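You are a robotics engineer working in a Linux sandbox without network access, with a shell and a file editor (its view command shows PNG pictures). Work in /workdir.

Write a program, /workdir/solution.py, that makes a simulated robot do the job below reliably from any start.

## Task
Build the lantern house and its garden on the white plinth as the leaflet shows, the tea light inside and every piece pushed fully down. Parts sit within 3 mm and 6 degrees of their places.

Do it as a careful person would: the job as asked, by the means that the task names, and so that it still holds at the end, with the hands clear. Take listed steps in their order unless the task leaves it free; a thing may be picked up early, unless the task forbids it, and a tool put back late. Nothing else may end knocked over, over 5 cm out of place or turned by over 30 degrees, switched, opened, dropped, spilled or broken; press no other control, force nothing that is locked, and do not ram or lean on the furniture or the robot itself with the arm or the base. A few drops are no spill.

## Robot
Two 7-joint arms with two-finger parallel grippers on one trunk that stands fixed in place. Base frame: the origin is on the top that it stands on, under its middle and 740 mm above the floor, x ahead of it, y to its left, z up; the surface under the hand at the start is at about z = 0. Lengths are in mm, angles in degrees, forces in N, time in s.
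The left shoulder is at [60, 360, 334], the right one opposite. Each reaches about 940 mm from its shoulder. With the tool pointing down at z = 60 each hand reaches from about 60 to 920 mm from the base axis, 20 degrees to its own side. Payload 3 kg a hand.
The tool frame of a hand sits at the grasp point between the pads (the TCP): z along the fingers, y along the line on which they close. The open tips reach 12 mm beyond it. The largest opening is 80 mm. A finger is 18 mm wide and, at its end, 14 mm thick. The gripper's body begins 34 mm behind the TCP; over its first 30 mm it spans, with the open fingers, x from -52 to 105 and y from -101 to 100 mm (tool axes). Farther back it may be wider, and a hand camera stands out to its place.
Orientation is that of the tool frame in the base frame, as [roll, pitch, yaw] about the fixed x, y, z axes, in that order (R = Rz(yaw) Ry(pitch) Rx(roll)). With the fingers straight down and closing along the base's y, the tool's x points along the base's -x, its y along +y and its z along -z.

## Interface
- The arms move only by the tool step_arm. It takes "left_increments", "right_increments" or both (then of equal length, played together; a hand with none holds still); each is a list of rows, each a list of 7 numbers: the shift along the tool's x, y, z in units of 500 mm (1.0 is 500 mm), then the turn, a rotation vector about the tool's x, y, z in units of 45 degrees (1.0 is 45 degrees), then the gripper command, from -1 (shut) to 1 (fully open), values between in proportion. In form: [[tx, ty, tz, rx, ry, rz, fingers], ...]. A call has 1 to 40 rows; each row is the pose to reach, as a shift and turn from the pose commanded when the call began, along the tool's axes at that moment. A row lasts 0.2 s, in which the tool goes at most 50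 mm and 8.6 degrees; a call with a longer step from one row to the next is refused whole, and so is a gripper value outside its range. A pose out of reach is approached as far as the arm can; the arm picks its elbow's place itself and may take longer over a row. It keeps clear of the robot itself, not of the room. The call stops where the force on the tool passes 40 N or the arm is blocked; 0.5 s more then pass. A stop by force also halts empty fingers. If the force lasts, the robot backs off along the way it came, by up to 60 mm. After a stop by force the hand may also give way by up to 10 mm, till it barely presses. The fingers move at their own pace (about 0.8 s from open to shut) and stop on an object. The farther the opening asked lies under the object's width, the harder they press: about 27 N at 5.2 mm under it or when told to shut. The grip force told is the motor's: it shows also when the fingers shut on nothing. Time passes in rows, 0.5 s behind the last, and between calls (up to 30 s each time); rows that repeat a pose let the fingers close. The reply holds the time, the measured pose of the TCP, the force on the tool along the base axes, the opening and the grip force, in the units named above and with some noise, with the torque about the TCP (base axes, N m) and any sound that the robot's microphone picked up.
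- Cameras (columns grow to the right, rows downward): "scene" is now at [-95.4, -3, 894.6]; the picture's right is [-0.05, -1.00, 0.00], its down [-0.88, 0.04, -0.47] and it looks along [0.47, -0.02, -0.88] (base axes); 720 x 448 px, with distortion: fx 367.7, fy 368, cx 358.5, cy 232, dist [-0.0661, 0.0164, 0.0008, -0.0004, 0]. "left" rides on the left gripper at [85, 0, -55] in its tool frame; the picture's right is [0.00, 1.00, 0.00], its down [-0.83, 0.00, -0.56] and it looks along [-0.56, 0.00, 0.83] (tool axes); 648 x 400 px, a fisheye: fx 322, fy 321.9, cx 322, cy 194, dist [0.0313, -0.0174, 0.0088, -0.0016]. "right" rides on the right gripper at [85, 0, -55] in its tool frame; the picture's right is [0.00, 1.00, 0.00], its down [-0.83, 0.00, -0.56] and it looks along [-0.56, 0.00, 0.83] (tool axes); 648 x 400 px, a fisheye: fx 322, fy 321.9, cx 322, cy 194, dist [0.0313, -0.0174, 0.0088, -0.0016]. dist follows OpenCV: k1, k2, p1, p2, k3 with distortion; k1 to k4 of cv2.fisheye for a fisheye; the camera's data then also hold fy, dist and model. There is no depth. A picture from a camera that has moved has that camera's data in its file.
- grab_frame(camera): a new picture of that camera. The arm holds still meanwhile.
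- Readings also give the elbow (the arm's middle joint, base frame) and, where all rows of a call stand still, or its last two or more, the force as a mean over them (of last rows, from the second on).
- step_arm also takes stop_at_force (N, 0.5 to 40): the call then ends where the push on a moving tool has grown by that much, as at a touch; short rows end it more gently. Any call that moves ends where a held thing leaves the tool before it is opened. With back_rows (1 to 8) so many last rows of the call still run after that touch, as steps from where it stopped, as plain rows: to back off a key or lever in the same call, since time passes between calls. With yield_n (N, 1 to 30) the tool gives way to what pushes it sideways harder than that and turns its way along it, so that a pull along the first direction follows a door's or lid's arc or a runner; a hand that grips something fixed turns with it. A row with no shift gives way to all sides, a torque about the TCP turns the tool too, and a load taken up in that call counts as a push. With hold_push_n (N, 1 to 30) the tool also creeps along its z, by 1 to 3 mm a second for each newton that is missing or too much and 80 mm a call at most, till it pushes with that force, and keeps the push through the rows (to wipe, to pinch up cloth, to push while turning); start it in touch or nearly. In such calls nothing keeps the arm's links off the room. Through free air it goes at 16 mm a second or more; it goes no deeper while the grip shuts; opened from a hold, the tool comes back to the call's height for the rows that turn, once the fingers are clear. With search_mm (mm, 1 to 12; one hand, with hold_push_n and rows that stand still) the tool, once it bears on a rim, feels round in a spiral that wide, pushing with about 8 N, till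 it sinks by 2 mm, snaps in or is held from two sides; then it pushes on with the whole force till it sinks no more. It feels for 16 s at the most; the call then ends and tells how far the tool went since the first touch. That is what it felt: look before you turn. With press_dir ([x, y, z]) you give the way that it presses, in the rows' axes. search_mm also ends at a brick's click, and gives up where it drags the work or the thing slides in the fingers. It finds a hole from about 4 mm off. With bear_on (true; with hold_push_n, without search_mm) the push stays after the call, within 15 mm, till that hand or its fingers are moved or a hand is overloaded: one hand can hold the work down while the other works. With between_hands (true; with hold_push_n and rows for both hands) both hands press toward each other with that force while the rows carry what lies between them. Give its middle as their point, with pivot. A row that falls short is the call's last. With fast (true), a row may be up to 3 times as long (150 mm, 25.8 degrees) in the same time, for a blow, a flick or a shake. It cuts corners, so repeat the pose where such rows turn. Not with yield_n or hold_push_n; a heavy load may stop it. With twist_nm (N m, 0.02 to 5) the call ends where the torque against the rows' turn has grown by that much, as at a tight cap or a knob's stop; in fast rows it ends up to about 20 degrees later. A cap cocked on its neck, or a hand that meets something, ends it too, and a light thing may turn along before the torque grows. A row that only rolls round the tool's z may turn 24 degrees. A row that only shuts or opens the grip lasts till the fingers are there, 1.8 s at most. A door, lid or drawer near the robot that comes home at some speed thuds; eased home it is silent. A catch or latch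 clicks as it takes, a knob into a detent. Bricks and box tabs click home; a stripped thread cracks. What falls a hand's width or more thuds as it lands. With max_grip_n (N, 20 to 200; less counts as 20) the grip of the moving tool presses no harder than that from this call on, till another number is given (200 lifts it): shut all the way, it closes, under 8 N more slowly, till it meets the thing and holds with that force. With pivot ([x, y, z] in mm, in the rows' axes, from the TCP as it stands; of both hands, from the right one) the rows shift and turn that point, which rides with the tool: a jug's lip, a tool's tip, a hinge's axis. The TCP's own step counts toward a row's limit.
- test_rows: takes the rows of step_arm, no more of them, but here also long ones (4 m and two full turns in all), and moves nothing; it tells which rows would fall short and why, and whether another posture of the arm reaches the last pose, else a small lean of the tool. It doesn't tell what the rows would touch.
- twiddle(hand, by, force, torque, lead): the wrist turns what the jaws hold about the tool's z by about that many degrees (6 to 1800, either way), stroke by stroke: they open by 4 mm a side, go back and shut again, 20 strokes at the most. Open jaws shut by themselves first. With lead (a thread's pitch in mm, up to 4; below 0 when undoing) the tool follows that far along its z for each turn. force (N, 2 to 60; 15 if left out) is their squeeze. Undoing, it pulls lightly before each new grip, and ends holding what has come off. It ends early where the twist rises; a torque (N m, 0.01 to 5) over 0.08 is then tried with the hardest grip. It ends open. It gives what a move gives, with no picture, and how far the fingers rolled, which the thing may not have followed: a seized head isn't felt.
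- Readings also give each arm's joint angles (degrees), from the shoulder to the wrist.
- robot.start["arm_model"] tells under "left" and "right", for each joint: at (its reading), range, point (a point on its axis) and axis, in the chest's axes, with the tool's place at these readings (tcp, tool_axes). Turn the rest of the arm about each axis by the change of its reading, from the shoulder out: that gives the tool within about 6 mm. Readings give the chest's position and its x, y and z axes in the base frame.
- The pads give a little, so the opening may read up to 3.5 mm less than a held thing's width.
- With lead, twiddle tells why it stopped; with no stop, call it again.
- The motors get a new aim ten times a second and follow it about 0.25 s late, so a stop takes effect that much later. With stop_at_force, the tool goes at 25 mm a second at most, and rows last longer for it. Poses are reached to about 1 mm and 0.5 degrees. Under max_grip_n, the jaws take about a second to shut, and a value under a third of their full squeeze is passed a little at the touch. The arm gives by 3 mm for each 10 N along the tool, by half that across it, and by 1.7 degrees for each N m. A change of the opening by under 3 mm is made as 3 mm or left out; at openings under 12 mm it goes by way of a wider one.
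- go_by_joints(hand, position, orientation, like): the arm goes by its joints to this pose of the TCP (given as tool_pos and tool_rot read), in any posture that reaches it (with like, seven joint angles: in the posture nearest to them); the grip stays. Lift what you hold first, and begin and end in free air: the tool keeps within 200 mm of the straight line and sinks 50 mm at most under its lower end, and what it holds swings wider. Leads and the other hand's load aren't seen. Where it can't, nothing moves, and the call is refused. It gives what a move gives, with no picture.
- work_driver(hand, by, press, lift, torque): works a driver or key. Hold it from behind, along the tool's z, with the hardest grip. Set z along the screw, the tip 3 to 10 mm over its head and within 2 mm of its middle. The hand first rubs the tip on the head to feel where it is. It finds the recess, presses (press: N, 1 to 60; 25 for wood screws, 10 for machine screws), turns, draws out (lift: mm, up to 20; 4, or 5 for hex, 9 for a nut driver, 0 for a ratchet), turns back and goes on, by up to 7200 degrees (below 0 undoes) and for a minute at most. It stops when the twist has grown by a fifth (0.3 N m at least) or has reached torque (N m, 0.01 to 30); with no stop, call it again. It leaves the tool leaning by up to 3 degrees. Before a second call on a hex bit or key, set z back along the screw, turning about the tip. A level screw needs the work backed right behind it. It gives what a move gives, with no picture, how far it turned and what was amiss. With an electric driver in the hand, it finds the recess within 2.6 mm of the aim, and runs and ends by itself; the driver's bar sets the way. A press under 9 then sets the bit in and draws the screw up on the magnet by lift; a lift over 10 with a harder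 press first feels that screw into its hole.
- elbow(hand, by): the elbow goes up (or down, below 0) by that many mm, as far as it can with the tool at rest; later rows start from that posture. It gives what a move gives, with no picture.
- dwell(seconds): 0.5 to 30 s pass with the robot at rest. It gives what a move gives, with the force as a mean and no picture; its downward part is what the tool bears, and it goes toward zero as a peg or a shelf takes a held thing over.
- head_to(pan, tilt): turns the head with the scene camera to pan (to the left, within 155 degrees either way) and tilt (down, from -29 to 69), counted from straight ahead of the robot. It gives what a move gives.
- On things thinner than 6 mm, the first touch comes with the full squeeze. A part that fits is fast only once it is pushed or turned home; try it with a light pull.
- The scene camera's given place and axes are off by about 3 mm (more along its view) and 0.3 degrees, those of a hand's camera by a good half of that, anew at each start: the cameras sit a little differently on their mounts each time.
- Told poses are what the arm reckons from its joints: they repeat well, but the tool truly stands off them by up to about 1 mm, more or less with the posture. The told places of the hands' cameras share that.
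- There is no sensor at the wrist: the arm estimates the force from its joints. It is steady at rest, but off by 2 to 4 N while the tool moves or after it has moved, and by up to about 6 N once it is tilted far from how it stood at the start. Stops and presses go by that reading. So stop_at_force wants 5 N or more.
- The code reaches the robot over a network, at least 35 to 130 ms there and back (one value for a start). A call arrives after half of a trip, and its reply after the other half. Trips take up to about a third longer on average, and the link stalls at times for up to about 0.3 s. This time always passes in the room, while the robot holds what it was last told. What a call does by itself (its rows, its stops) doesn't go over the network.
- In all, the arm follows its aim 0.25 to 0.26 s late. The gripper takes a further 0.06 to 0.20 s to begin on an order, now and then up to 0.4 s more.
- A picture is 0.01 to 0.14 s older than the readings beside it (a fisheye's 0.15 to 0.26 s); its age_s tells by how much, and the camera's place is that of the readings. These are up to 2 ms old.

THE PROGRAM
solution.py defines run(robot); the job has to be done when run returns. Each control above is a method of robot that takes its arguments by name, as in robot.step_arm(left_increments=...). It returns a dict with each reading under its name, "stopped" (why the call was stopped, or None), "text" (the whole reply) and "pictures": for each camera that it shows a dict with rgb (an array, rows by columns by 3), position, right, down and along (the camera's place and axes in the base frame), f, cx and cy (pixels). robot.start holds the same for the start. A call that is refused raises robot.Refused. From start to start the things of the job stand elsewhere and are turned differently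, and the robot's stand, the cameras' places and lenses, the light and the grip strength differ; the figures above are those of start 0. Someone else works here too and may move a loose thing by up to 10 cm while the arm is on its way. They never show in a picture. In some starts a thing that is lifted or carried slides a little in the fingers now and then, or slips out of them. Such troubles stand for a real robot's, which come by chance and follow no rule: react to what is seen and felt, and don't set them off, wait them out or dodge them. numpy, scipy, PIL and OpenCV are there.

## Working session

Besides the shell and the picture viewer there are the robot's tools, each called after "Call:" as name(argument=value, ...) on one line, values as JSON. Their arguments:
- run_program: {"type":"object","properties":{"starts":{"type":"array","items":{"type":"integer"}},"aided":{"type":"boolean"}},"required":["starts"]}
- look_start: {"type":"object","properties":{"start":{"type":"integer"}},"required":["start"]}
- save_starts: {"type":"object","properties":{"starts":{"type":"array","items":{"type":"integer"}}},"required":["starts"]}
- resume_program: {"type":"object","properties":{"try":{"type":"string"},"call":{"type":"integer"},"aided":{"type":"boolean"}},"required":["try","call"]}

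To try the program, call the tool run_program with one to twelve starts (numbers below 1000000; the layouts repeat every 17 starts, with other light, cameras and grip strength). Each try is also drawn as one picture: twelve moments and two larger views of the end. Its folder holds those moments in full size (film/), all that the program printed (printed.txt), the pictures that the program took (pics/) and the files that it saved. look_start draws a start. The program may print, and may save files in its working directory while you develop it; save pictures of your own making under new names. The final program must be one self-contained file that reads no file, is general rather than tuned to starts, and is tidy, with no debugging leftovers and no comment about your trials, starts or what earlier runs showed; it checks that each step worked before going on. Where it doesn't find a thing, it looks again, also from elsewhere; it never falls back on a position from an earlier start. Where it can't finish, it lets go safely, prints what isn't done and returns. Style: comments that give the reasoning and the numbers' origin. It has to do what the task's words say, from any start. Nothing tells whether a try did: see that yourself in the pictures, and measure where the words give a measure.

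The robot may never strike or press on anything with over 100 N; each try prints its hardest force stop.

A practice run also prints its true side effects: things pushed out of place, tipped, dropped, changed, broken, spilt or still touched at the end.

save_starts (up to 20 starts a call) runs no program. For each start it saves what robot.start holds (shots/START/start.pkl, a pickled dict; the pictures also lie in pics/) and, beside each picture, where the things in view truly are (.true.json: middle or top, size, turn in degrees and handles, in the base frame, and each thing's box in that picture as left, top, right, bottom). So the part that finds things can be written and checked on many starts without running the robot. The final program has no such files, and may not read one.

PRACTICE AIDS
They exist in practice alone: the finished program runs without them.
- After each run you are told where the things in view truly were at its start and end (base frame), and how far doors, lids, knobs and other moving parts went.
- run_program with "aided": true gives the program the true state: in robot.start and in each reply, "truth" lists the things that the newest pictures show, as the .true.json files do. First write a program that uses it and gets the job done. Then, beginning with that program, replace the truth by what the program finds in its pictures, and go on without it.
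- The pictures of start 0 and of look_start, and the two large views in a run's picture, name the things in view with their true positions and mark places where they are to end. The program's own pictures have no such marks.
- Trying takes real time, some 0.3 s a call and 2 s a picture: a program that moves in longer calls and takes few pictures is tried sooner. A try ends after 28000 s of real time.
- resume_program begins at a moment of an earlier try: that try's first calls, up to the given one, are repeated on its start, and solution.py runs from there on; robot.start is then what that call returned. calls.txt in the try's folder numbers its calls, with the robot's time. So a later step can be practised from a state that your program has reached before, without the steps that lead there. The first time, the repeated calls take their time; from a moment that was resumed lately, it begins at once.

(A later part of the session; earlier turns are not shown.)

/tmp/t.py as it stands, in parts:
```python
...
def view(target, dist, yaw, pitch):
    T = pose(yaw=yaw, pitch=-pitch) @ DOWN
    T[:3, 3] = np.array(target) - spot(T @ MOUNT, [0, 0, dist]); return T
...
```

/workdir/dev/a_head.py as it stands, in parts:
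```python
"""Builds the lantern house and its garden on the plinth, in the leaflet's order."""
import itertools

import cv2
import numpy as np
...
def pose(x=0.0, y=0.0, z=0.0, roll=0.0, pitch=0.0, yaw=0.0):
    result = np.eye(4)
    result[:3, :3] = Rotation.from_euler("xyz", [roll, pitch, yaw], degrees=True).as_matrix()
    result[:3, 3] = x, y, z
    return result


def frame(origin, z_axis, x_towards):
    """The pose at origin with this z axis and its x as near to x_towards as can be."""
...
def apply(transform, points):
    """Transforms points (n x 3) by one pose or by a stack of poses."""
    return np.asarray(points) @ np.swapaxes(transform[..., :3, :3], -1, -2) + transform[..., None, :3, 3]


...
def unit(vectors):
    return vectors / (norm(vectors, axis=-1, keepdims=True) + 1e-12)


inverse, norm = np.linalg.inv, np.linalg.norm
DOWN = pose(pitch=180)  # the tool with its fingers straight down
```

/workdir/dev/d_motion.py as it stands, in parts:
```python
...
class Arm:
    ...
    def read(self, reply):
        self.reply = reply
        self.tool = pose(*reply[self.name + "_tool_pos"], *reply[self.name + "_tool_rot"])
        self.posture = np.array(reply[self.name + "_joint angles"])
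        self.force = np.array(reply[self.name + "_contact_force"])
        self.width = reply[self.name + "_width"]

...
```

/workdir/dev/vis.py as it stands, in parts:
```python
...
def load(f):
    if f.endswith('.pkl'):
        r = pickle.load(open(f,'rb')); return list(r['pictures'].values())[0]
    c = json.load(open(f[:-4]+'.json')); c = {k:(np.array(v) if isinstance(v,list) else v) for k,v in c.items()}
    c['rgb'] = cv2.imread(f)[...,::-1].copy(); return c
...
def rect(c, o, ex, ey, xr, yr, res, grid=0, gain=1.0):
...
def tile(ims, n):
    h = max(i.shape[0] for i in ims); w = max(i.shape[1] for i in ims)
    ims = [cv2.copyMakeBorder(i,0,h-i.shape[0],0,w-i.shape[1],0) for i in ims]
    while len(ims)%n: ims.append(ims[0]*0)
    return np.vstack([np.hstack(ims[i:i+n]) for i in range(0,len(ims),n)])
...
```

View /tmp/a.png

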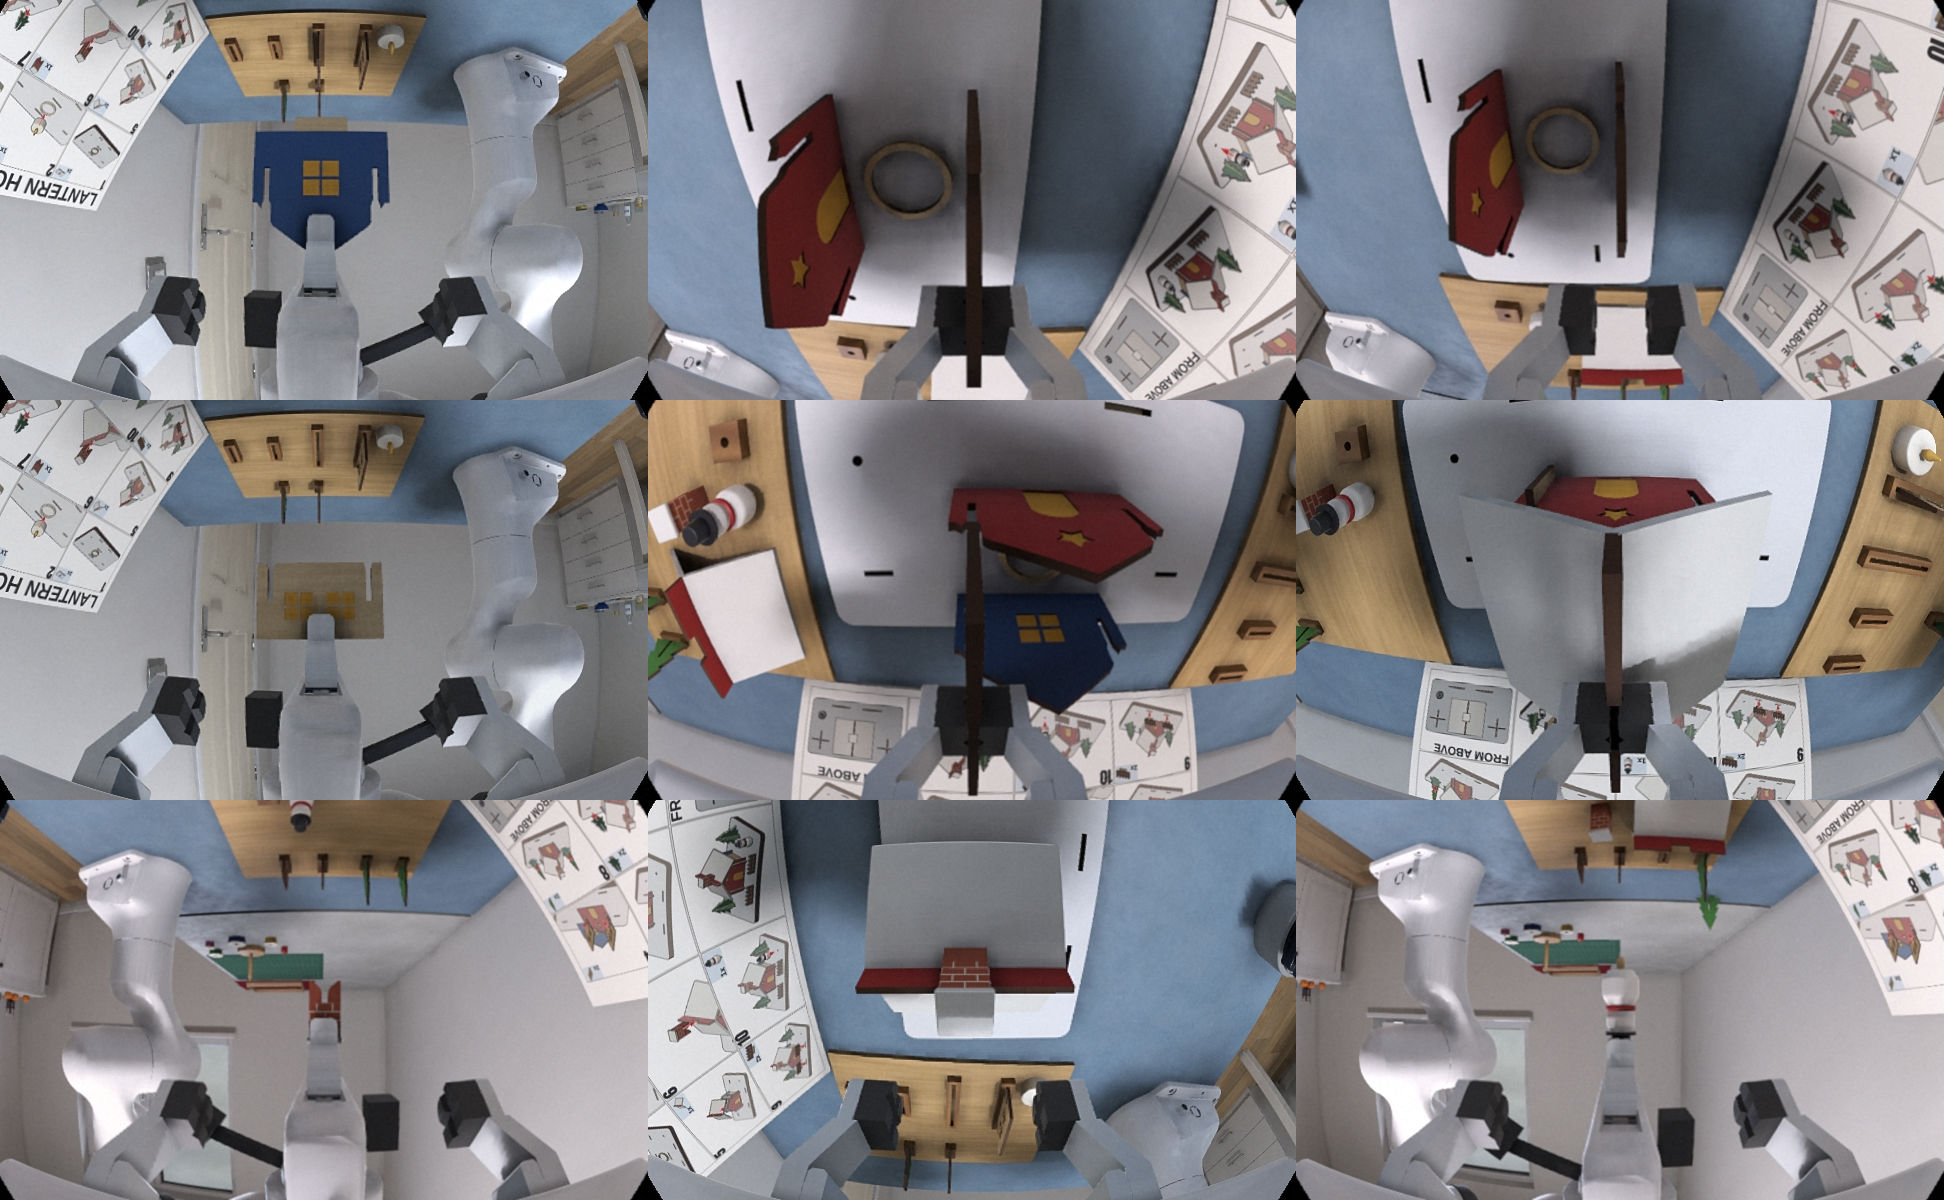

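```bash
cd /workdir; cat > /tmp/v1.py <<'E'
import sys; sys.path.insert(0,'dev')
from vis import *
d='runs/015_start1/'
a=rect(load(d+'l0.pkl'),[380,300,20],[1,0,0],[0,1,0],(-100,150),(-110,110),3.4,20,1.5)
b=rect(load(d+'r0.pkl'),[380,-310,20],[1,0,0],[0,1,0],(-100,150),(-110,110),3.4,20,1.5)
cv2.imwrite('/tmp/a.png',tile([a,b],2))
E
python3 /tmp/v1.py
```

```text
(no output)
```

View /tmp/a.png

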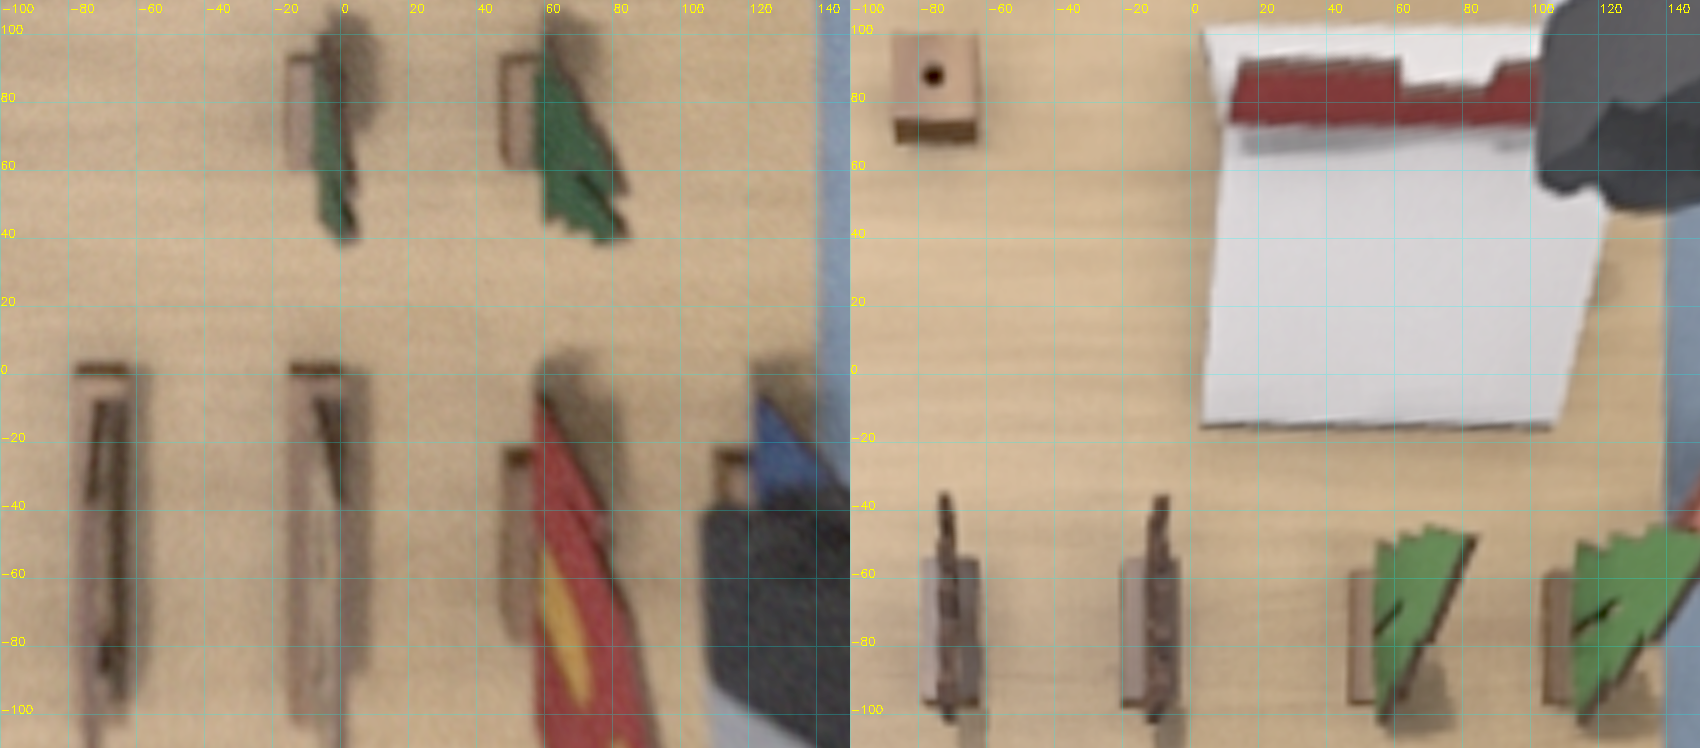

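```bash
cd /workdir; cat > dev/b_kit.py <<'E'


# ---------------------------------------------------------------------------
# The kit: shapes, grips and seats. All sizes are measured in hand-camera
# pictures, rectified onto the part's plane. A part's frame has its origin in
# the middle of its foot and z up; a plate's faces look along y.
# ---------------------------------------------------------------------------

def prism(outline, low, high, material, rim=None, place=np.eye(4)):
    """Faces (material, corners) of an anticlockwise outline drawn out along z."""
    bottom, top = (apply(place, [(x, y, z) for x, y in outline]) for z in (low, high))
    sides = [(rim or material, np.array([bottom[i - 1], bottom[i], top[i], top[i - 1]])) for i in range(len(outline))]
    return [(material, top), (material, bottom[::-1])] + sides


def lathe(profile, place=np.eye(4)):
    """Faces of a turned body; each (radius, height, material) ends a band of that material."""
    faces, ring = [], np.array(circle(0, 0, 1.005, 20))
    for (r0, z0, _), (r1, z1, material) in zip(profile, profile[1:]):
        lower, upper = (apply(place, np.c_[ring * r, np.full(len(ring), z)]) for r, z in ((r0, z0), (r1, z1)))
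        if r0 == 0 or r1 == 0:
            faces.append((material, upper[::-1] if r0 == 0 else lower))
        else:
            faces += [(material, np.array([lower[i - 1], lower[i], upper[i], upper[i - 1]])) for i in range(len(ring))]
    return faces


def circle(x, y, radius, count, first=0, last=360):
    angles = np.radians(np.linspace(first, last, count, endpoint=last - first < 360))
    return list(zip(x + radius * np.cos(angles), y + radius * np.sin(angles)))


def oblong(x, y, length, width):
    return [(x + a * length / 2, y + b * width / 2) for a, b in ((-1, -1), (1, -1), (1, 1), (-1, 1))]


def mirrored(half):
    """A symmetric outline from its right half, given from the foot upward."""
    return half + [(-x, z) for x, z in half[::-1] if x]


def plate(half, material, tab=0, marks=()):
    """A 4 mm laser-cut plate: burnt rim, a bare 12 mm tab of this length and yellow marks."""
    faces = prism(mirrored(half), -2, 2, material, "burnt", pose(roll=90))
    if tab:
        faces += prism(oblong(0, 6, tab, 12), -2, 2, "wood", place=pose(roll=90))
    for mark in marks:
        faces += prism(mark, -2.2, 2.2, "yellow", place=pose(roll=90))[:2]
    return faces


class Shape:
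    """Flat, coloured faces, with sample points on them and along their edges."""

    def __init__(self, faces, spacing=3.0):
        self.material = np.array([MATERIALS.index(material) for material, _ in faces])
        corners = [np.asarray(points, float) for _, points in faces]
        areas = np.array([np.cross(points, np.roll(points, -1, 0)).sum(0) / 2 for points in corners])
        self.normal, self.anchor = unit(areas), np.array([points[0] for points in corners])
        self.corners = np.unique(np.vstack(corners).round(2), axis=0)
        self.centre = (self.corners.min(0) + self.corners.max(0)) / 2
        self.radius = norm(self.corners - self.centre, axis=1).max()
        # A fisheye bends straight lines, so outlines are drawn in pieces of 20 mm at most.
        self.outlines = [np.vstack([np.linspace(a, b, int(norm(b - a) / 20) + 1, endpoint=False)
                                    for a, b in zip(points, np.roll(points, -1, 0))]) for points in corners]
        self.sample_faces(corners, norm(areas, axis=1), spacing)
        self.sample_edges(corners)
        self.dense = thinned(np.vstack([self.corners, self.edge_point, self.point]), 3)
        self.sparse = thinned(self.dense, 12)

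    def sample_faces(self, corners, areas, spacing):
        samples = []
        for face, points in enumerate(corners):
            plane = frame(points[0], self.normal[face], points[1] - points[0])
            flat = apply(inverse(plane), points)
            steps = [np.linspace(a, b, 2 * int((b - a) / spacing) + 3)[1::2] for a, b in zip(flat.min(0), flat.max(0))]
            grid = np.stack(np.meshgrid(*steps), -1).reshape(-1, 3)
            grid = grid[within(flat, grid)]
            share = areas[face] / max(len(grid), 1)
            height = apply(inverse(plane), self.anchor)[:, 2]
            for mark in np.flatnonzero((self.normal @ self.normal[face] > 0.9999) & (height > 0.01) & (height < 0.5)):
                grid = grid[~within(apply(inverse(plane), corners[mark]), grid)]
            samples.append(np.c_[apply(plane, grid), np.tile([share, face], (len(grid), 1))])
        samples = np.vstack(samples)
        self.point, self.area, self.face = samples[:, :3], samples[:, 3], samples[:, 4].astype(int)

    def sample_edges(self, corners):
        sides = [(face, a, b) for face, points in enumerate(corners) for a, b in zip(points, np.roll(points, -1, 0))]
        owner = {(*a.round(2), *b.round(2)): face for face, a, b in sides}
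        samples = []
        for face, a, b in sides:
            count = min(int(norm(b - a) / 2.5) + 1, 30)
            rest = [*unit(b - a), norm(b - a) / count, face, owner.get((*b.round(2), *a.round(2)), -1)]
            samples.append(np.c_[np.linspace(a, b, 2 * count + 1)[1::2], np.tile(rest, (count, 1))])
        samples = np.vstack(samples)
        self.edge_point, self.edge_way, self.edge_length = samples[:, :3], samples[:, 3:6], samples[:, 6]
        self.edge_face, self.edge_neighbour = samples[:, 7:].astype(int).T


def within(outline, points):
    """Which points lie inside an outline, going by x and y."""
    a, b, x, y = outline, np.roll(outline, -1, 0), points[:, :1], points[:, 1:2]
    crossing = a[:, 0] + (y - a[:, 1]) * (b[:, 0] - a[:, 0]) / (b[:, 1] - a[:, 1] + 1e-12)
    return (((a[:, 1] > y) != (b[:, 1] > y)) & (crossing > x)).sum(1) % 2 == 1


def thinned(points, cell):
    """The first point in each cube of this size."""
    return points[np.sort(np.unique(np.round(points / cell), axis=0, return_index=True)[1])]


@dataclass
class Grip:
    tool: np.ndarray  # the tool's pose in the part's frame
    width: float      # of the part between the pads
    cost: float       # how much less it is liked than the best grip
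    fits: bool        # whether the part can be set into its seat with it


def grips(height, width, tilts, cost=0.0, fits=True, x=0.0, yaw=0.0):
    """Grips at one point, with the tool tilted about its closing line (0: from above, 90: from +x)."""
    return [Grip(pose(x, 0, height, pitch=tilt, yaw=yaw) @ DOWN, width, cost + fits * abs(tilt) / 8, fits)
            for tilt in tilts]


def edge_grips(width, places, cost=0.0):
    """Grips across the rim of a plate that lies flat: (x, z, the closing line's angle to x)."""
    return [Grip(pose(x, 10.5, z, pitch=90 - angle) @ pose(roll=90), width, cost, False) for x, z, angle in places]


@dataclass
class Kind:
    name: str
    shape: Shape
    turns: int = 1          # it looks the same after 1 / turns of a turn about z
    telltales: tuple = ()   # the materials by which it is sought
    rests: tuple = ((0, 0),)  # (roll, pitch) of the ways it can lie
    entry: float = 0.0      # how far it sinks from the first possible touch to its seat
    grips: tuple = ()

    def twins(self):
        return [pose(yaw=360 * i / self.turns) for i in range(self.turns)]


LEANS = (0, 15, -15, 30, -30)
FLAT = ((0, 0), (90, 0))


def gable(name, colour, marks):
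    outline = [(50, 12), (50, 66), (43.5, 70), (42.25, 66), (42.25, 40), (37.75, 40), (37.75, 72), (36, 80), (34, 83),
               (0, 108)]
    return Kind(name, Shape(plate(outline, colour, 40, marks)), 2, (colour,), FLAT, 12,
                grips(88, 4, LEANS) + grips(28, 4, (90,), 1, False, 32) + edge_grips(40, [(0, 1.5, 0)]))


def fir_outline(foot):
    return [(x, z + foot) for x, z in ((14, 0), (14, 8), (28, 8), (15.4, 28), (22, 28), (11, 48), (15.7, 48))]


def board(name, places, block=()):
    """A parts board. A holder is 12 mm high and reaches 6 mm beyond the foot that stands in it."""
    faces = prism(oblong(0, 0, 300, 260), 0, 8, "wood")
    for outline in [oblong(x, y, 16.4, foot + 12.4) for _, x, y, foot in places] + list(block):
        faces += prism(outline, 8, 20, "brown")
    return Kind(name, Shape(faces, 6), telltales=("wood",))


STAR = [(r * np.sin(a), 84 + r * np.cos(a)) for r, a in zip([7, 3] * 5, np.radians(np.arange(0, -360, -36)))]
DOOR = gable("door gable", "red", [[(-12, 16), (12, 16)] + circle(0, 45, 12, 9, 0, 180), STAR])
WINDOW = gable("window gable", "blue", [oblong(x, z, 12, 12) for x in (-7, 7) for z in (41, 55)])
WALL = Kind("side wall", Shape(plate(
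    [(32.3, 0), (33.8, 5), (33.8, 28), (38.2, 28), (38.2, 5), (39.7, 0), (46, 0), (46, 56)], "wood",
    marks=[oblong(x, z, 9, 9) for x in (-20.5, -9.5, 9.5, 20.5) for z in (25.8, 36.8)])),
    2, ("yellow",), FLAT, 68,
    grips(52, 4, LEANS) + grips(40, 4, (90,), 1, False, 36) + edge_grips(56, [(0, 28, 90), (20, 28, 90)]))
DARK_FIR = Kind("dark fir half", Shape(plate(
    fir_outline(12) + [(6.9, 78), (3.3, 78), (2.25, 74), (2.25, 46)], "dark green", 20)),
    2, ("dark green",), FLAT, 12,
    grips(56, 4, LEANS) + grips(26, 4, (90,), 1, False, 10) + edge_grips(28, [(0, 9, 0)]) + edge_grips(56, [(0, 22, 0)], 2))
PALE_FIR = Kind("pale fir half", Shape(plate(
    [(2.25, 34), (2.25, 4), (3.3, 0)] + fir_outline(0) + [(0, 80)], "pale green")),
    2, ("pale green",), FLAT, 66,
    grips(80, 4, (0,)) + grips(82, 4, LEANS[1:]) + grips(45, 4, (0, 45, 90), 1, False) + edge_grips(28, [(0, -2.5, 0)])
    + edge_grips(56, [(0, 10, 0)], 2))
FENCE = Kind("picket fence", Shape(plate(
    [(29, 12)] + [(x + dx, z) for x in (25.2, 12.6, 0)
                  for dx, z in ((3.8, 32), (3.8, 35.5), (0, 40), (-3.8, 35.5), (-3.8, 32))][1:-2], "brown", 30)),
    2, ("brown",), FLAT, 12,
    grips(38, 4, LEANS) + grips(26, 4, (90,), 1, False, 22) + edge_grips(58, [(0, 18, 0)]) + edge_grips(30, [(0, 1.5, 0)], 1))
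# The roof's ridge runs along x; its two 3 mm slopes fall at 36.4 degrees.
ROOF = Kind("roof", Shape(
    prism(mirrored([(0, 43), (58.2, 0), (60, 2.4), (0, 46.7)]), -54, 54, "white", place=pose(roll=90, yaw=90))
    + plate([(54, 46), (54, 65), (12, 65), (12, 58)], "red")),
    2, ("red", "white"), ((0, 0), (133, 0), (0, 90)), 30,
    grips(62, 4, (0,)) + grips(64, 4, LEANS[1:]) + grips(58, 4, (70,), 1, False, 44)
    + [Grip(frame([0, 52, 6.5], np.array([0, -0.805, 0.593]), [1, 0, 0]), 3, 0, False),
       Grip(frame([46, 34, 19.8], np.array([-1, 0, 0]), [0, 0.805, -0.593]), 3, 0, False)])
# The chimney's slot runs along x, like the ridge that it straddles.
CHIMNEY = Kind("chimney", Shape(
    prism(mirrored([(2.2, 17), (2.2, 6), (9.5, 0), (11, 0), (11, 39.5)]), -11, 11, "brick", place=pose(roll=90, yaw=90))
    + prism(oblong(0, 0, 25, 25), 39.5, 44, "white"), 2),
    2, ("brick",), ((0, 0), (88, 0), (0, 88), (180, 0)), 24,
    grips(40, 25, LEANS) + grips(40, 25, LEANS, 0.5, yaw=90)
    + grips(12, 22, (90, 115, 180), 0, False) + grips(12, 22, (90, 115, 180), 0, False, yaw=90))
SNOWMAN = Kind("snowman", Shape(lathe(
    [(0, 0, ""), (3, 0, "wood"), (3, 10, "wood"), (8, 10, "white"), (13, 17, "white"), (13, 29, "white"),
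     (9.5, 35.5, "white"), (10.3, 35.6, "scarlet"), (10.3, 39, "scarlet"), (8.5, 39.1, "scarlet"), (10, 43, "white"),
     (10, 50, "white"), (8, 54, "white"), (10.5, 54, "black"), (10.5, 56.5, "black"), (6.3, 56.5, "black"),
     (6.3, 68, "black"), (0, 68, "black")]), 2.5),
    12, ("scarlet", "white", "black"), ((0, 0), (94, 0)), 10,
    grips(70, 12.6, (0,)) + grips(72, 12.6, LEANS[1:]) + grips(22, 26, (90, 115), 0, False))
TEA_LIGHT = Kind("tea light", Shape(lathe(
    [(0, 0, ""), (19, 0, "white"), (19, 18, "white"), (3.5, 18, "white"), (4.5, 24, "yellow"), (3.5, 30, "yellow"),
     (0.7, 38, "yellow"), (0, 38, "yellow")]), 2.5),
    12, ("white", "yellow"), ((0, 0), (90, 0), (133, 0)), 4,
    grips(18, 38, (0,)) + grips(21, 38, LEANS[1:]) + grips(34, 9, LEANS, 5) + grips(7, 38, (90, 135, 180), 0, False))
PLINTH = Kind("plinth", Shape(
    prism([point for x, y, first in ((126, -71, -90), (126, 71, 0), (-126, 71, 90), (-126, -71, 180))
           for point in circle(x, y, 14, 5, first, first + 90)], 0, 18, "white", "burnt")
    + [prism(hole, 18, 18.05, "burnt")[0] for hole in [circle(105, -36, 3.2, 10)] + [
        oblong(x, y, length, 4.4) for x, y, length in (
            (0, -15, 40.5), (0, 57, 40.5), (102, 39, 20.5), (-102, 39, 20.5), (48, -69, 30.5), (-48, -69, 30.5))]]
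    + lathe([(24, 18, ""), (24, 22, "wood"), (19.8, 22, "wood"), (19.8, 18, "wood")], pose(y=21)), 5),
    telltales=("white",))
# The leaflet leans back from its foot line, which runs along y.
LEAFLET = Kind("leaflet", Shape(prism(oblong(156, 0, 312, 420), -3, 0, "unknown", place=pose(pitch=-58)), 12))

# What stands in each board's holders at first: (kind, x, y, length of its foot).
LEFT_HOLDERS = [(WALL, -70, -55, 92), (WALL, -5, -55, 92), (DOOR, 60, -55, 40), (WINDOW, 125, -55, 40),
                (DARK_FIR, -5, 75, 20), (DARK_FIR, 60, 75, 20)]
RIGHT_HOLDERS = [(FENCE, -70, -75, 30), (FENCE, -10, -75, 30), (PALE_FIR, 60, -75, 28), (PALE_FIR, 120, -75, 28)]
BOARDS = [(board("house parts board", LEFT_HOLDERS), LEFT_HOLDERS),
          (board("garden parts board", RIGHT_HOLDERS, [oblong(-75, 90, 24, 24)]), RIGHT_HOLDERS)]

# The leaflet's steps 2 to 10: each part with its seat in the plinth's frame.
STEPS = [(TEA_LIGHT, pose(0, 21, 18)),
         (DOOR, pose(0, -15, 6)), (WINDOW, pose(0, 57, 6)),
         (WALL, pose(40, 21, 18, yaw=90)), (WALL, pose(-40, 21, 18, yaw=90)),
         (ROOF, pose(0, 21, 71, yaw=90)),
         (CHIMNEY, pose(0, 21, 112, yaw=90)),
         (DARK_FIR, pose(102, 39, 6)), (DARK_FIR, pose(-102, 39, 6)),
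         (PALE_FIR, pose(102, 39, 18, yaw=90)), (PALE_FIR, pose(-102, 39, 18, yaw=90)),
         (FENCE, pose(48, -69, 6)), (FENCE, pose(-48, -69, 6)),
         (SNOWMAN, pose(105, -36, 8))]
E
python3 - <<'E'
import re
s=open('/workdir/dev/a_head.py').read()
s=s.replace("import itertools\n","import itertools\nfrom dataclasses import dataclass\n")
open('/workdir/dev/a_head.py','w').write(s)
s=open('/workdir/dev/b_kit.py').read()
s=s.replace('''def prism(outline''','''# Each material's usual colour (red, green, blue) in a white-balanced picture.
COLOURS = {"unknown": (150, 150, 150), "table": (88, 118, 146), "white": (195, 195, 195), "wood": (170, 135, 85),
           "burnt": (48, 35, 27), "brown": (100, 70, 45), "red": (125, 35, 35), "blue": (30, 55, 105),
           "yellow": (185, 130, 40), "dark green": (25, 65, 35), "pale green": (60, 105, 45),
           "brick": (150, 80, 60), "scarlet": (165, 40, 45), "black": (40, 40, 42)}
MATERIALS = list(COLOURS)


def prism(outline''',1)
open('/workdir/dev/b_kit.py','w').write(s)
E
cat dev/a_head.py dev/b_kit.py > /tmp/k.py; cat >> /tmp/k.py <<'E'
for k in [DOOR,WINDOW,WALL,DARK_FIR,PALE_FIR,FENCE,ROOF,CHIMNEY,SNOWMAN,TEA_LIGHT,PLINTH,LEAFLET,BOARDS[0][0]]:
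    s=k.shape; print(k.name,len(s.normal),len(s.point),len(s.edge_point),len(s.dense),len(s.sparse),round(s.area.sum()), round((s.area*(s.point*s.normal[s.face]).sum(1)).sum()/3))
E
time python3 /tmp/k.py
```

```text
door gable 31 2289 1144 2115 74 17826 31245
window gable 35 2344 1164 2117 74 17903 31242
side wall 34 1508 976 1300 54 11455 19690
dark fir half 30 818 752 699 27 5971 9002
pale fir half 23 728 652 665 28 5494 8389
picket fence 33 678 668 565 18 4661 6954
roof 18 4608 1264 3919 202 38106 54957
chimney 18 1858 624 705 44 6485 19321
snowman 302 1441 2800 618 48 4878 19366
tea light 102 1149 1400 578 35 4785 21010
plinth 89 4786 1842 5230 814 112222 858988
leaflet 6 2070 496 2220 1177 266472 393120
house parts board 42 5768 2112 6393 1250 188815 698469
real	0m0.755s
user	0m0.913s
sys	0m0.032s
```

```bash
cd /workdir; cat runs/009_start8/log.txt runs/012_start8/log.txt | grep -v '^ at\|^ shut' | sed 's/ q \[[^]]*\]//; s/ p \[[^]]*\]//' | cut -c1-330 | head -48
```

```text
===== door
 hover l t 37.8 err [ -0.48   0.33 -14.6   -0.1   -0.1    0.1 ] f [-1.1 -0.1  0.4] w 3.4 []
 touch l t 39.2 err [ -0.79   0.51 -11.7   -0.1   -0.2    0.1 ] f [-0.3  0.8  2. ] w 3.4 ["stopped in row 4 (left hand): the force on the tool changed by as much as was asked; the commanded pose now lies on the row's line, as far along as the tool got"]
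 search l t 57.4 err [-3.11  2.15 -0.   -0.1   0.2   0.9 ] f [-0.7  5.1  7.2] w 3.4 ['the left tool went since the first touch: [1.5, -2.8, -0.2]']
 push l t 59.5 err [-2.9   2.07  0.2  -0.3  -0.    0.2 ] f [-2.3  6.5 15. ] w 3.4 []
 relax l t 60.8 err [-3.08  1.65 -0.   -0.3   0.2   0.2 ] f [-0.8  0.4  1.9] w 3.4 []
[('house plinth', [352.0, 31.0, 11.0], -86.0, 0, [0.0, 22.0]), ('door gable', [338.0, 30.0, 60.0], -86.0, 0, [6.0, 114.0])]
===== blue
 hover l t 103.8 err [  0.64  -0.22 -15.7   -0.1    0.2   -0.2 ] f [-0.8 -0.8  1.3] w 3.4 []
 touch l t 105.1 err [ -0.51   0.5  -12.1   -0.1    0.2   -0.2 ] f [-1.  -0.8  2.6] w 3.4 ["stopped in row 4 (left hand): the force on the tool changed by as much as was asked; the commanded pose now lies on the row's line, as far along as the tool got"]
 search l t 109.6 err [-2.04  0.9  -0.3  -0.7  -0.3   0.4 ] f [-0.2 -0.5  2.1] w 3.4 ['the left tool went since the first touch: [0.2, -1.3, -11.6]', 'stopped in row 3 (left hand): it sank and bears again, or is held from two sides; the commanded pose is now the measured one']
 push l t 111.8 err [-2.22  1.99 -0.3  -0.6  -0.3   0.4 ] f [-4.1  3.  16.9] w 3.6 []
 relax l t 113.0 err [-2.48  1.37 -0.5  -0.7  -0.3   0.4 ] f [-1.8 -0.3  4.8] w 3.4 []
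[('house plinth', [352.0, 31.0, 11.0], -86.0, 0, [0.0, 22.0]), ('window gable', [410.0, 35.0, 60.0], -86.0, 0, [6.0, 114.0])]
===== wall
===== wall
 hover l t 154.2 err [ -0.16  -0.49 -74.1   -0.     0.    -0.  ] f [-0.9 -1.4  0.5] w 3.1 []
 touch l t 162.4 err [ 0.34 -0.46  0.2  -0.   -0.2  -0.  ] f [1.4 0.2 0.5] w 3.1 []
 light l t 164.6 err [ 0.04 -0.58  0.5   0.    0.2  -0.  ] f [-0.1  1.4  4.8] w 3.1 []
 push l t 166.8 err [-0.14 -0.79  0.5   0.1   0.1  -0.  ] f [-2.5  1.9 14.9] w 3.1 []
 relax l t 168.0 err [-0.16 -0.49  0.5   0.1   0.1  -0.1 ] f [-0.1 -0.4  4.9] w 3.1 []
[('house plinth', [352.0, 31.0, 11.0], -86.0, 0, [0.0, 22.0]), ('side wall', [376.0, -8.0, 46.0], 4.0, 0, [18.0, 74.0])]
===== roof
 hover r t 208.6 err [ -0.25   0.09 -28.8    0.     0.1   -0.  ] f [-0.3 -0.3 -1.4] w 2.7 []
 touch r t 212.2 err [-0.87  0.35 -1.1   0.   -0.1  -0.  ] f [-0.9 -1.2  1.5] w 2.7 []
 light r t 214.4 err [-0.57  0.37 -1.   -0.1  -0.2  -0.1 ] f [-1.3 -0.8  3.9] w 2.7 []
 push r t 216.6 err [-0.48  0.48 -1.   -0.1  -0.2  -0.  ] f [-1.2 -0.8  4. ] w 2.7 []
 relax r t 217.4 err [-0.68  0.46 -1.   -0.1  -0.2  -0.  ] f [-1.2 -0.6  2.2] w 2.7 []
[('house plinth', [352.0, 31.0, 11.0], -86.0, 0, [0.0, 22.0]), ('house roof', [374.0, 32.0, 103.0], -86.0, 0, [71.0, 136.0])]
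===== chim
 hover r t 257.6 err [ -0.2   -0.06 -28.2    0.2    0.1    0.1 ] f [ 0.6  0.  -1.1] w 23.7 []
 touch r t 261.6 err [ 0.33 -0.53 -1.6  -0.   -0.4  -0.4 ] f [-0.7 -0.1  0.2] w 23.7 ["stopped in row 15 (right hand): the force on the tool changed by as much as was asked; the commanded pose now lies on the row's line, as far along as the tool got"]
 light r t 263.7 err [ 0.49  0.09 -1.2   0.1  -0.4  -0.3 ] f [-0.9  0.   3.9] w 23.7 []
 push r t 265.9 err [ 0.45 -0.92 -1.1  -0.   -0.3  -0.3 ] f [-0.4 -2.3 10. ] w 23.7 []
 relax r t 266.9 err [ 0.53 -0.61 -1.2  -0.1  -0.3  -0.3 ] f [-0.4 -0.8  3.7] w 23.7 []
[('house plinth', [352.0, 31.0, 11.0], -86.0, 0, [0.0, 22.0]), ('house roof', [374.0, 33.0, 103.0], -86.0, 0, [71.0, 136.0]), ('brick chimney', [374.0, 33.0, 134.0], 94.0, 0, [112.0, 156.0])]
===== dark
```

```bash
cd /workdir; cat > dev/c_view.py <<'E'


# ---------------------------------------------------------------------------
# Cameras and their pictures
# ---------------------------------------------------------------------------

class Camera:
    """A lens, and how its true place differs from the told one."""

    def __init__(self, name, picture):
        self.name, self.fisheye = name, picture["model"] == "fisheye"
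        self.focal = np.array([picture["f"], picture["fy"]])
        self.middle = np.array([picture["cx"], picture["cy"]])
        self.dist = np.array(picture["dist"], float)
        self.correction = np.eye(4)
        self.size = np.array(picture["rgb"].shape[1::-1])
        pixels = np.stack(np.meshgrid(*map(np.arange, self.size)), -1)
        plane = ((pixels - self.middle) / self.focal).reshape(-1, 1, 2)
        plane = (cv2.fisheye if self.fisheye else cv2).undistortPoints(plane, np.eye(3), self.dist)
        self.rays = unit(np.dstack([plane.reshape(pixels.shape), np.ones(pixels.shape[:2])])).astype(np.float32)
        self.lit = self.rays[..., 2] > np.cos(np.radians(61))  # a fisheye's corners are black beyond that

    def project(self, points):
        """Pixels of points that are given in the camera's axes."""
        k, plane, ahead = self.dist, points[..., :2], points[..., 2:]
        if self.fisheye:
            radius = norm(plane, axis=-1, keepdims=True) + 1e-9
            angle = np.arctan2(radius, ahead)
            s = np.minimum(angle, 1.4) ** 2
            plane = plane * angle * (1 + s * (k[0] + s * (k[1] + s * (k[2] + s * k[3])))) / radius
        else:
            plane = np.clip(plane / np.maximum(ahead, 1), -2, 2)
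            s = (plane ** 2).sum(-1, keepdims=True)
            skew = k[[3, 2]]
            plane = plane * (1 + s * (k[0] + s * (k[1] + s * k[4])) + 2 * (plane @ skew)[..., None]) + s * skew
        return plane * self.focal + self.middle

    def lookup(self, image, pixels):
        """The image's values at these pixels; off the picture, those of its border."""
        index = np.clip(pixels + 0.5, 0, self.size - 1).astype(int)
        return image[index[..., 1], index[..., 0]]


class Drawing:
    """What a view should show: for each pixel the material and its distance."""

    def __init__(self, view, room, things):
        self.view = view
        rays = view.camera.rays @ view.pose[:3, :3].T.astype(np.float32)
        self.depth = np.float32(view.eye[2]) / np.maximum(-rays[..., 2], 1e-3)
        ground = view.eye + rays * self.depth[..., None]
        self.material = room.on_table(ground).astype(np.uint8) * MATERIALS.index("table")
        for thing in things:
            self.add(thing.shape, thing.pose)
        for shape, place in view.robot:
            self.add(shape, place)
        self.depth[~view.camera.lit] = self.depth[:2] = self.depth[-2:] = self.depth[:, :2] = self.depth[:, -2:] = 0

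    def add(self, shape, place):
        camera, local = self.view.camera, inverse(self.view.pose) @ place
        normals = shape.normal @ local[:3, :3].T
        offsets = (normals * apply(local, shape.anchor)).sum(1)
        for face in np.flatnonzero(offsets < 0):
            outline = apply(local, shape.outlines[face])
            ranges = norm(outline, axis=1)
            if (outline[:, 2] / ranges).max() < 0.35:
                continue
            pixels = camera.project(outline)
            low, high = np.maximum(pixels.min(0), 0).astype(int), np.minimum(pixels.max(0) + 2, camera.size).astype(int)
            if (high <= low).any():
                continue
            window = np.s_[low[1]:high[1], low[0]:high[0]]
            mask = cv2.fillPoly(np.zeros((high - low)[::-1], np.uint8), [np.int32((pixels - low) * 16)], 1, shift=4)
            depth = offsets[face] / np.minimum(camera.rays[window] @ normals[face], -1e-6)
            # At a grazing face's border the plane's depth runs off, so it is kept within the face's own.
            depth = np.clip(depth, ranges.min() - np.ptp(outline, axis=0).max() / 2, ranges.max())
            nearer = (mask > 0) & (depth < self.depth[window] + 0.01)
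            self.depth[window][nearer] = depth[nearer]
            self.material[window][nearer] = shape.material[face]
E
cat > dev/off.py <<'E'
# offline helpers (dev only)
import pickle, sys, glob, time, os
sys.path.insert(0, '/workdir/dev')
from vis import tile
np.set_printoptions(precision=2, suppress=True, linewidth=200)
E
cat > dev/x_truth.py <<'E'

TRUE = {'house plinth': (PLINTH, 11, 0), 'battery tea light': (TEA_LIGHT, 19, 0), 'door gable': (DOOR, 54, 0), 'window gable': (WINDOW, 54, 0),
        'side wall': (WALL, 28, 0), 'dark fir half': (DARK_FIR, 39, 0), 'pale fir half': (PALE_FIR, 40, 0), 'picket fence': (FENCE, 20, 0),
        'house roof': (ROOF, 32.5, 90), 'brick chimney': (CHIMNEY, 22, 90), 'wooden snowman': (SNOWMAN, 34, 0)}
def true_poses(truth):
    out = []
    for t in truth:
        if t['name'] == 'parts board': k, h, y = BOARDS[0 if t['centre'][1] > 0 else 1][0], 10, 90
        elif 'leaflet' in t['name']:
            out.append((LEAFLET, pose(*t['centre'][:2], 0, yaw=t['yaw'] + 90) @ pose(-96), 0, np.array(t['centre']))); continue
        elif t['name'] in TRUE: k, h, y = TRUE[t['name']]
        else: continue
        out.append((k, pose(*t['centre'], yaw=t['yaw'] + y) @ pose(z=-h), t['tilt'], np.array(t['centre'])))
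    return out
E
cat dev/a_head.py dev/b_kit.py dev/c_view.py dev/off.py dev/x_truth.py > /tmp/k.py; cat >> /tmp/k.py <<'E'
from types import SimpleNamespace as NS
class Rm:
    def on_table(s,p): return (p[...,0]>150)&(p[...,0]<680)&(abs(p[...,1])<480)
pal=np.array(list(COLOURS.values()),np.uint8)
def feat(rgb):
    l=np.log(rgb.astype(np.float32)+6); return np.stack([l[...,0]-l[...,1],l[...,2]-l[...,1],l.mean(-1)],-1)
acc={m:[] for m in MATERIALS}; ims=[]
for n in [1,4,6,7,9,10,15,16]:
    tr=[t for t in true_poses(pickle.load(open(f'runs/015_start{n}/scene.pkl','rb'))['truth'])]
    things=[NS(shape=k.shape,pose=T) for k,T,tilt,c in tr if tilt<3]
    for f in ['scene','l0','l2','l3','r0','r2','r3']:
        r=pickle.load(open(f'runs/015_start{n}/{f}.pkl','rb')); (nm,p),=r['pictures'].items()
        cam=Camera(nm,p); v=NS(camera=cam,pose=frame(p['position'],p['along'],p['right']),eye=p['position'],robot=[])
        t0=time.time(); d=Drawing(v,Rm(),things); dt=time.time()-t0
        if f!='scene': d.material[265:]=0
        F=feat(cv2.GaussianBlur(p['rgb'],(0,0),0.7)); med={}
        ms={m:cv2.erode((d.material==i).astype(np.uint8),np.ones((4,4)))>0 for i,m in enumerate(MATERIALS)}
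        for m in ['table','white','wood']: med[m]=np.median(F[ms[m]],0)
        if f in('scene','l3','r3'): print(n,f,*[med[m] for m in med], '|',med['table']-med['white'],med['wood']-med['white'])
        off=(med['table']+med['white']+med['wood'])/3
        if f!='scene':
          for m in ms:
            x=F[ms[m]]-off; acc[m].append(x[::max(1,len(x)//300)])
        if n==7 and f in('l2','r2'): ims+=[p['rgb'][...,::-1],pal[d.material][...,::-1]]
print(dt)
for m in acc:
    x=np.vstack(acc[m]); x=x[np.isfinite(x).all(1)]
    if len(x): print(m,len(x),np.median(x,0),np.percentile(x,16,0),np.percentile(x,84,0))
cv2.imwrite('/tmp/a.png',tile(ims,2))
E
time python3 /tmp/k.py 2>&1 | grep -v Warn
```

```text
  return _methods._mean(a, axis=axis, dtype=dtype,
  ret = um.true_divide(
1 scene [-0.13  0.15  4.84] [0.01 0.05 5.38] [ 0.2 -0.3  4.9] | [-0.14  0.1  -0.54] [ 0.19 -0.35 -0.47]
1 l3 [-0.13  0.15  4.74] [0.01 0.05 5.36] [ 0.2  -0.29  4.97] | [-0.14  0.1  -0.62] [ 0.19 -0.34 -0.39]
1 r3 [-0.13  0.14  4.93] [0.02 0.03 5.46] [ 0.22 -0.32  4.59] | [-0.15  0.11 -0.53] [ 0.2  -0.35 -0.87]
4 scene [-0.12  0.12  4.81] [0.   0.04 5.37] [ 0.2  -0.32  4.89] | [-0.12  0.09 -0.56] [ 0.19 -0.36 -0.48]
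4 l3 [-0.13  0.12  4.79] [0.   0.03 5.41] [ 0.19 -0.33  4.93] | [-0.13  0.09 -0.62] [ 0.19 -0.35 -0.48]
4 r3 [-0.12  0.12  4.96] [0.01 0.02 5.54] [ 0.22 -0.33  4.63] | [-0.13  0.1  -0.58] [ 0.21 -0.35 -0.91]
6 scene [-0.12  0.13  4.83] [0.01 0.04 5.39] [ 0.21 -0.3   4.85] | [-0.13  0.1  -0.56] [ 0.2  -0.34 -0.54]
6 l3 [-0.12  0.13  5.  ] [0.02 0.02 5.52] [ 0.23 -0.32  4.53] | [-0.14  0.12 -0.52] [ 0.22 -0.34 -0.98]
6 r3 [-0.14  0.1   4.96] [0.   0.   5.53] [ 0.2  -0.36  4.93] | [-0.14  0.1  -0.57] [ 0.2  -0.36 -0.6 ]
7 scene [-0.12  0.14  4.87] [0.02 0.04 5.4 ] [ 0.22 -0.32  4.91] | [-0.14  0.1  -0.54] [ 0.2  -0.36 -0.49]
7 l3 [-0.12  0.15  4.84] [0.02 0.04 5.41] [ 0.21 -0.3   5.06] | [-0.14  0.11 -0.57] [ 0.19 -0.34 -0.34]
7 r3 [-0.16  0.14  4.95] [-0.01  0.04  5.45] [ 0.19 -0.31  4.5 ] | [-0.15  0.11 -0.5 ] [ 0.2  -0.35 -0.95]
9 scene [-0.14  0.13  4.84] [0.01 0.02 5.41] [ 0.21 -0.32  4.81] | [-0.15  0.11 -0.57] [ 0.2  -0.34 -0.6 ]
9 l3 [-0.12  0.12  4.8 ] [0.03 0.01 5.25] [ 0.23 -0.34  4.85] | [-0.14  0.11 -0.44] [ 0.2  -0.36 -0.4 ]
9 r3 [-0.22  0.18  4.78] [-0.07  0.08  5.44] [ 0.14 -0.28  4.67] | [-0.15  0.1  -0.66] [ 0.21 -0.36 -0.77]
10 scene [-0.15  0.2   4.68] [-0.02  0.1   5.25] [ 0.17 -0.23  4.78] | [-0.13  0.1  -0.57] [ 0.2  -0.34 -0.47]
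10 l3 [ 0.21 -0.34  4.58] [ 0.03 -0.03  5.22] [ 0.22 -0.38  4.86] | [ 0.18 -0.31 -0.64] [ 0.19 -0.35 -0.36]
10 r3 [-0.02  0.06  4.79] [0.01 0.04 5.13] [ 0.2  -0.31  4.9 ] | [-0.03  0.02 -0.35] [ 0.19 -0.35 -0.23]
15 scene [-0.23  0.18  5.1 ] [0.   0.   5.56] [ 0.1  -0.24  5.12] | [-0.23  0.18 -0.47] [ 0.1  -0.24 -0.45]
15 l3 [-0.17  0.15  4.85] [-0.03  0.05  5.21] [ 0.18 -0.31  4.36] | [-0.13  0.1  -0.36] [ 0.21 -0.36 -0.85]
15 r3 [-0.15  0.19  4.85] [-0.03  0.09  5.37] [ 0.18 -0.26  4.53] | [-0.12  0.1  -0.53] [ 0.21 -0.35 -0.84]
16 scene [-0.16  0.18  4.97] [-0.02  0.07  5.5 ] [ 0.17 -0.28  5.03] | [-0.14  0.11 -0.54] [ 0.19 -0.35 -0.48]
16 l3 [-0.14  0.18  4.71] [0.   0.07 5.35] [ 0.19 -0.27  4.99] | [-0.14  0.11 -0.64] [ 0.19 -0.34 -0.36]
16 r3 [-0.17  0.17  4.67] [-0.02  0.05  5.3 ] [ 0.19 -0.29  4.39] | [-0.15  0.11 -0.62] [ 0.21 -0.35 -0.9 ]
0.019318342208862305
unknown 14147 [-0.04  0.09 -0.21] [-0.18  0.01 -0.72] [0.02 0.2  0.09]
table 14173 [-0.16  0.18 -0.17] [-0.18 -0.21 -0.56] [0.14 0.2  0.01]
white 14251 [-0.02  0.08  0.37] [-0.05  0.06  0.18] [-0.01  0.1   0.53]
wood 14565 [ 0.17 -0.25 -0.22] [ 0.13 -0.28 -0.6 ] [ 0.19 -0.18 -0.03]
burnt 15638 [ 0.06  0.07 -0.94] [-0.02 -0.07 -1.71] [ 0.19  0.15 -0.06]
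brown 12706 [ 0.26 -0.26 -0.77] [ 0.19 -0.33 -1.18] [ 0.31 -0.17 -0.43]
red 9109 [ 0.93  0.02 -1.05] [ 0.74 -0.04 -1.26] [ 1.02  0.06 -0.83]
blue 3525 [-0.33  0.49 -0.89] [-0.39  0.43 -0.97] [-0.23  0.52 -0.79]
yellow 2987 [ 0.25 -0.5  -0.61] [ 0.19 -0.74 -0.93] [ 0.33 -0.27 -0.43]
dark green 2319 [-0.4  -0.3  -1.22] [-0.48 -0.35 -1.38] [-0.25 -0.22 -1.03]
pale green 2939 [-0.42 -0.53 -0.81] [-0.49 -0.58 -1.05] [-0.3  -0.46 -0.7 ]
brick 3201 [ 0.51 -0.2  -0.86] [ 0.41 -0.26 -1.19] [ 0.61 -0.16 -0.56]
scarlet 67 [ 0.48  0.07 -0.46] [ 0.04  0.04 -1.  ] [ 0.78  0.1  -0.1 ]
black 4789 [-0.01  0.11 -1.15] [-0.05  0.03 -1.54] [ 0.05  0.15 -0.71]
real	0m4.711s
user	0m4.555s
sys	0m0.304s
```

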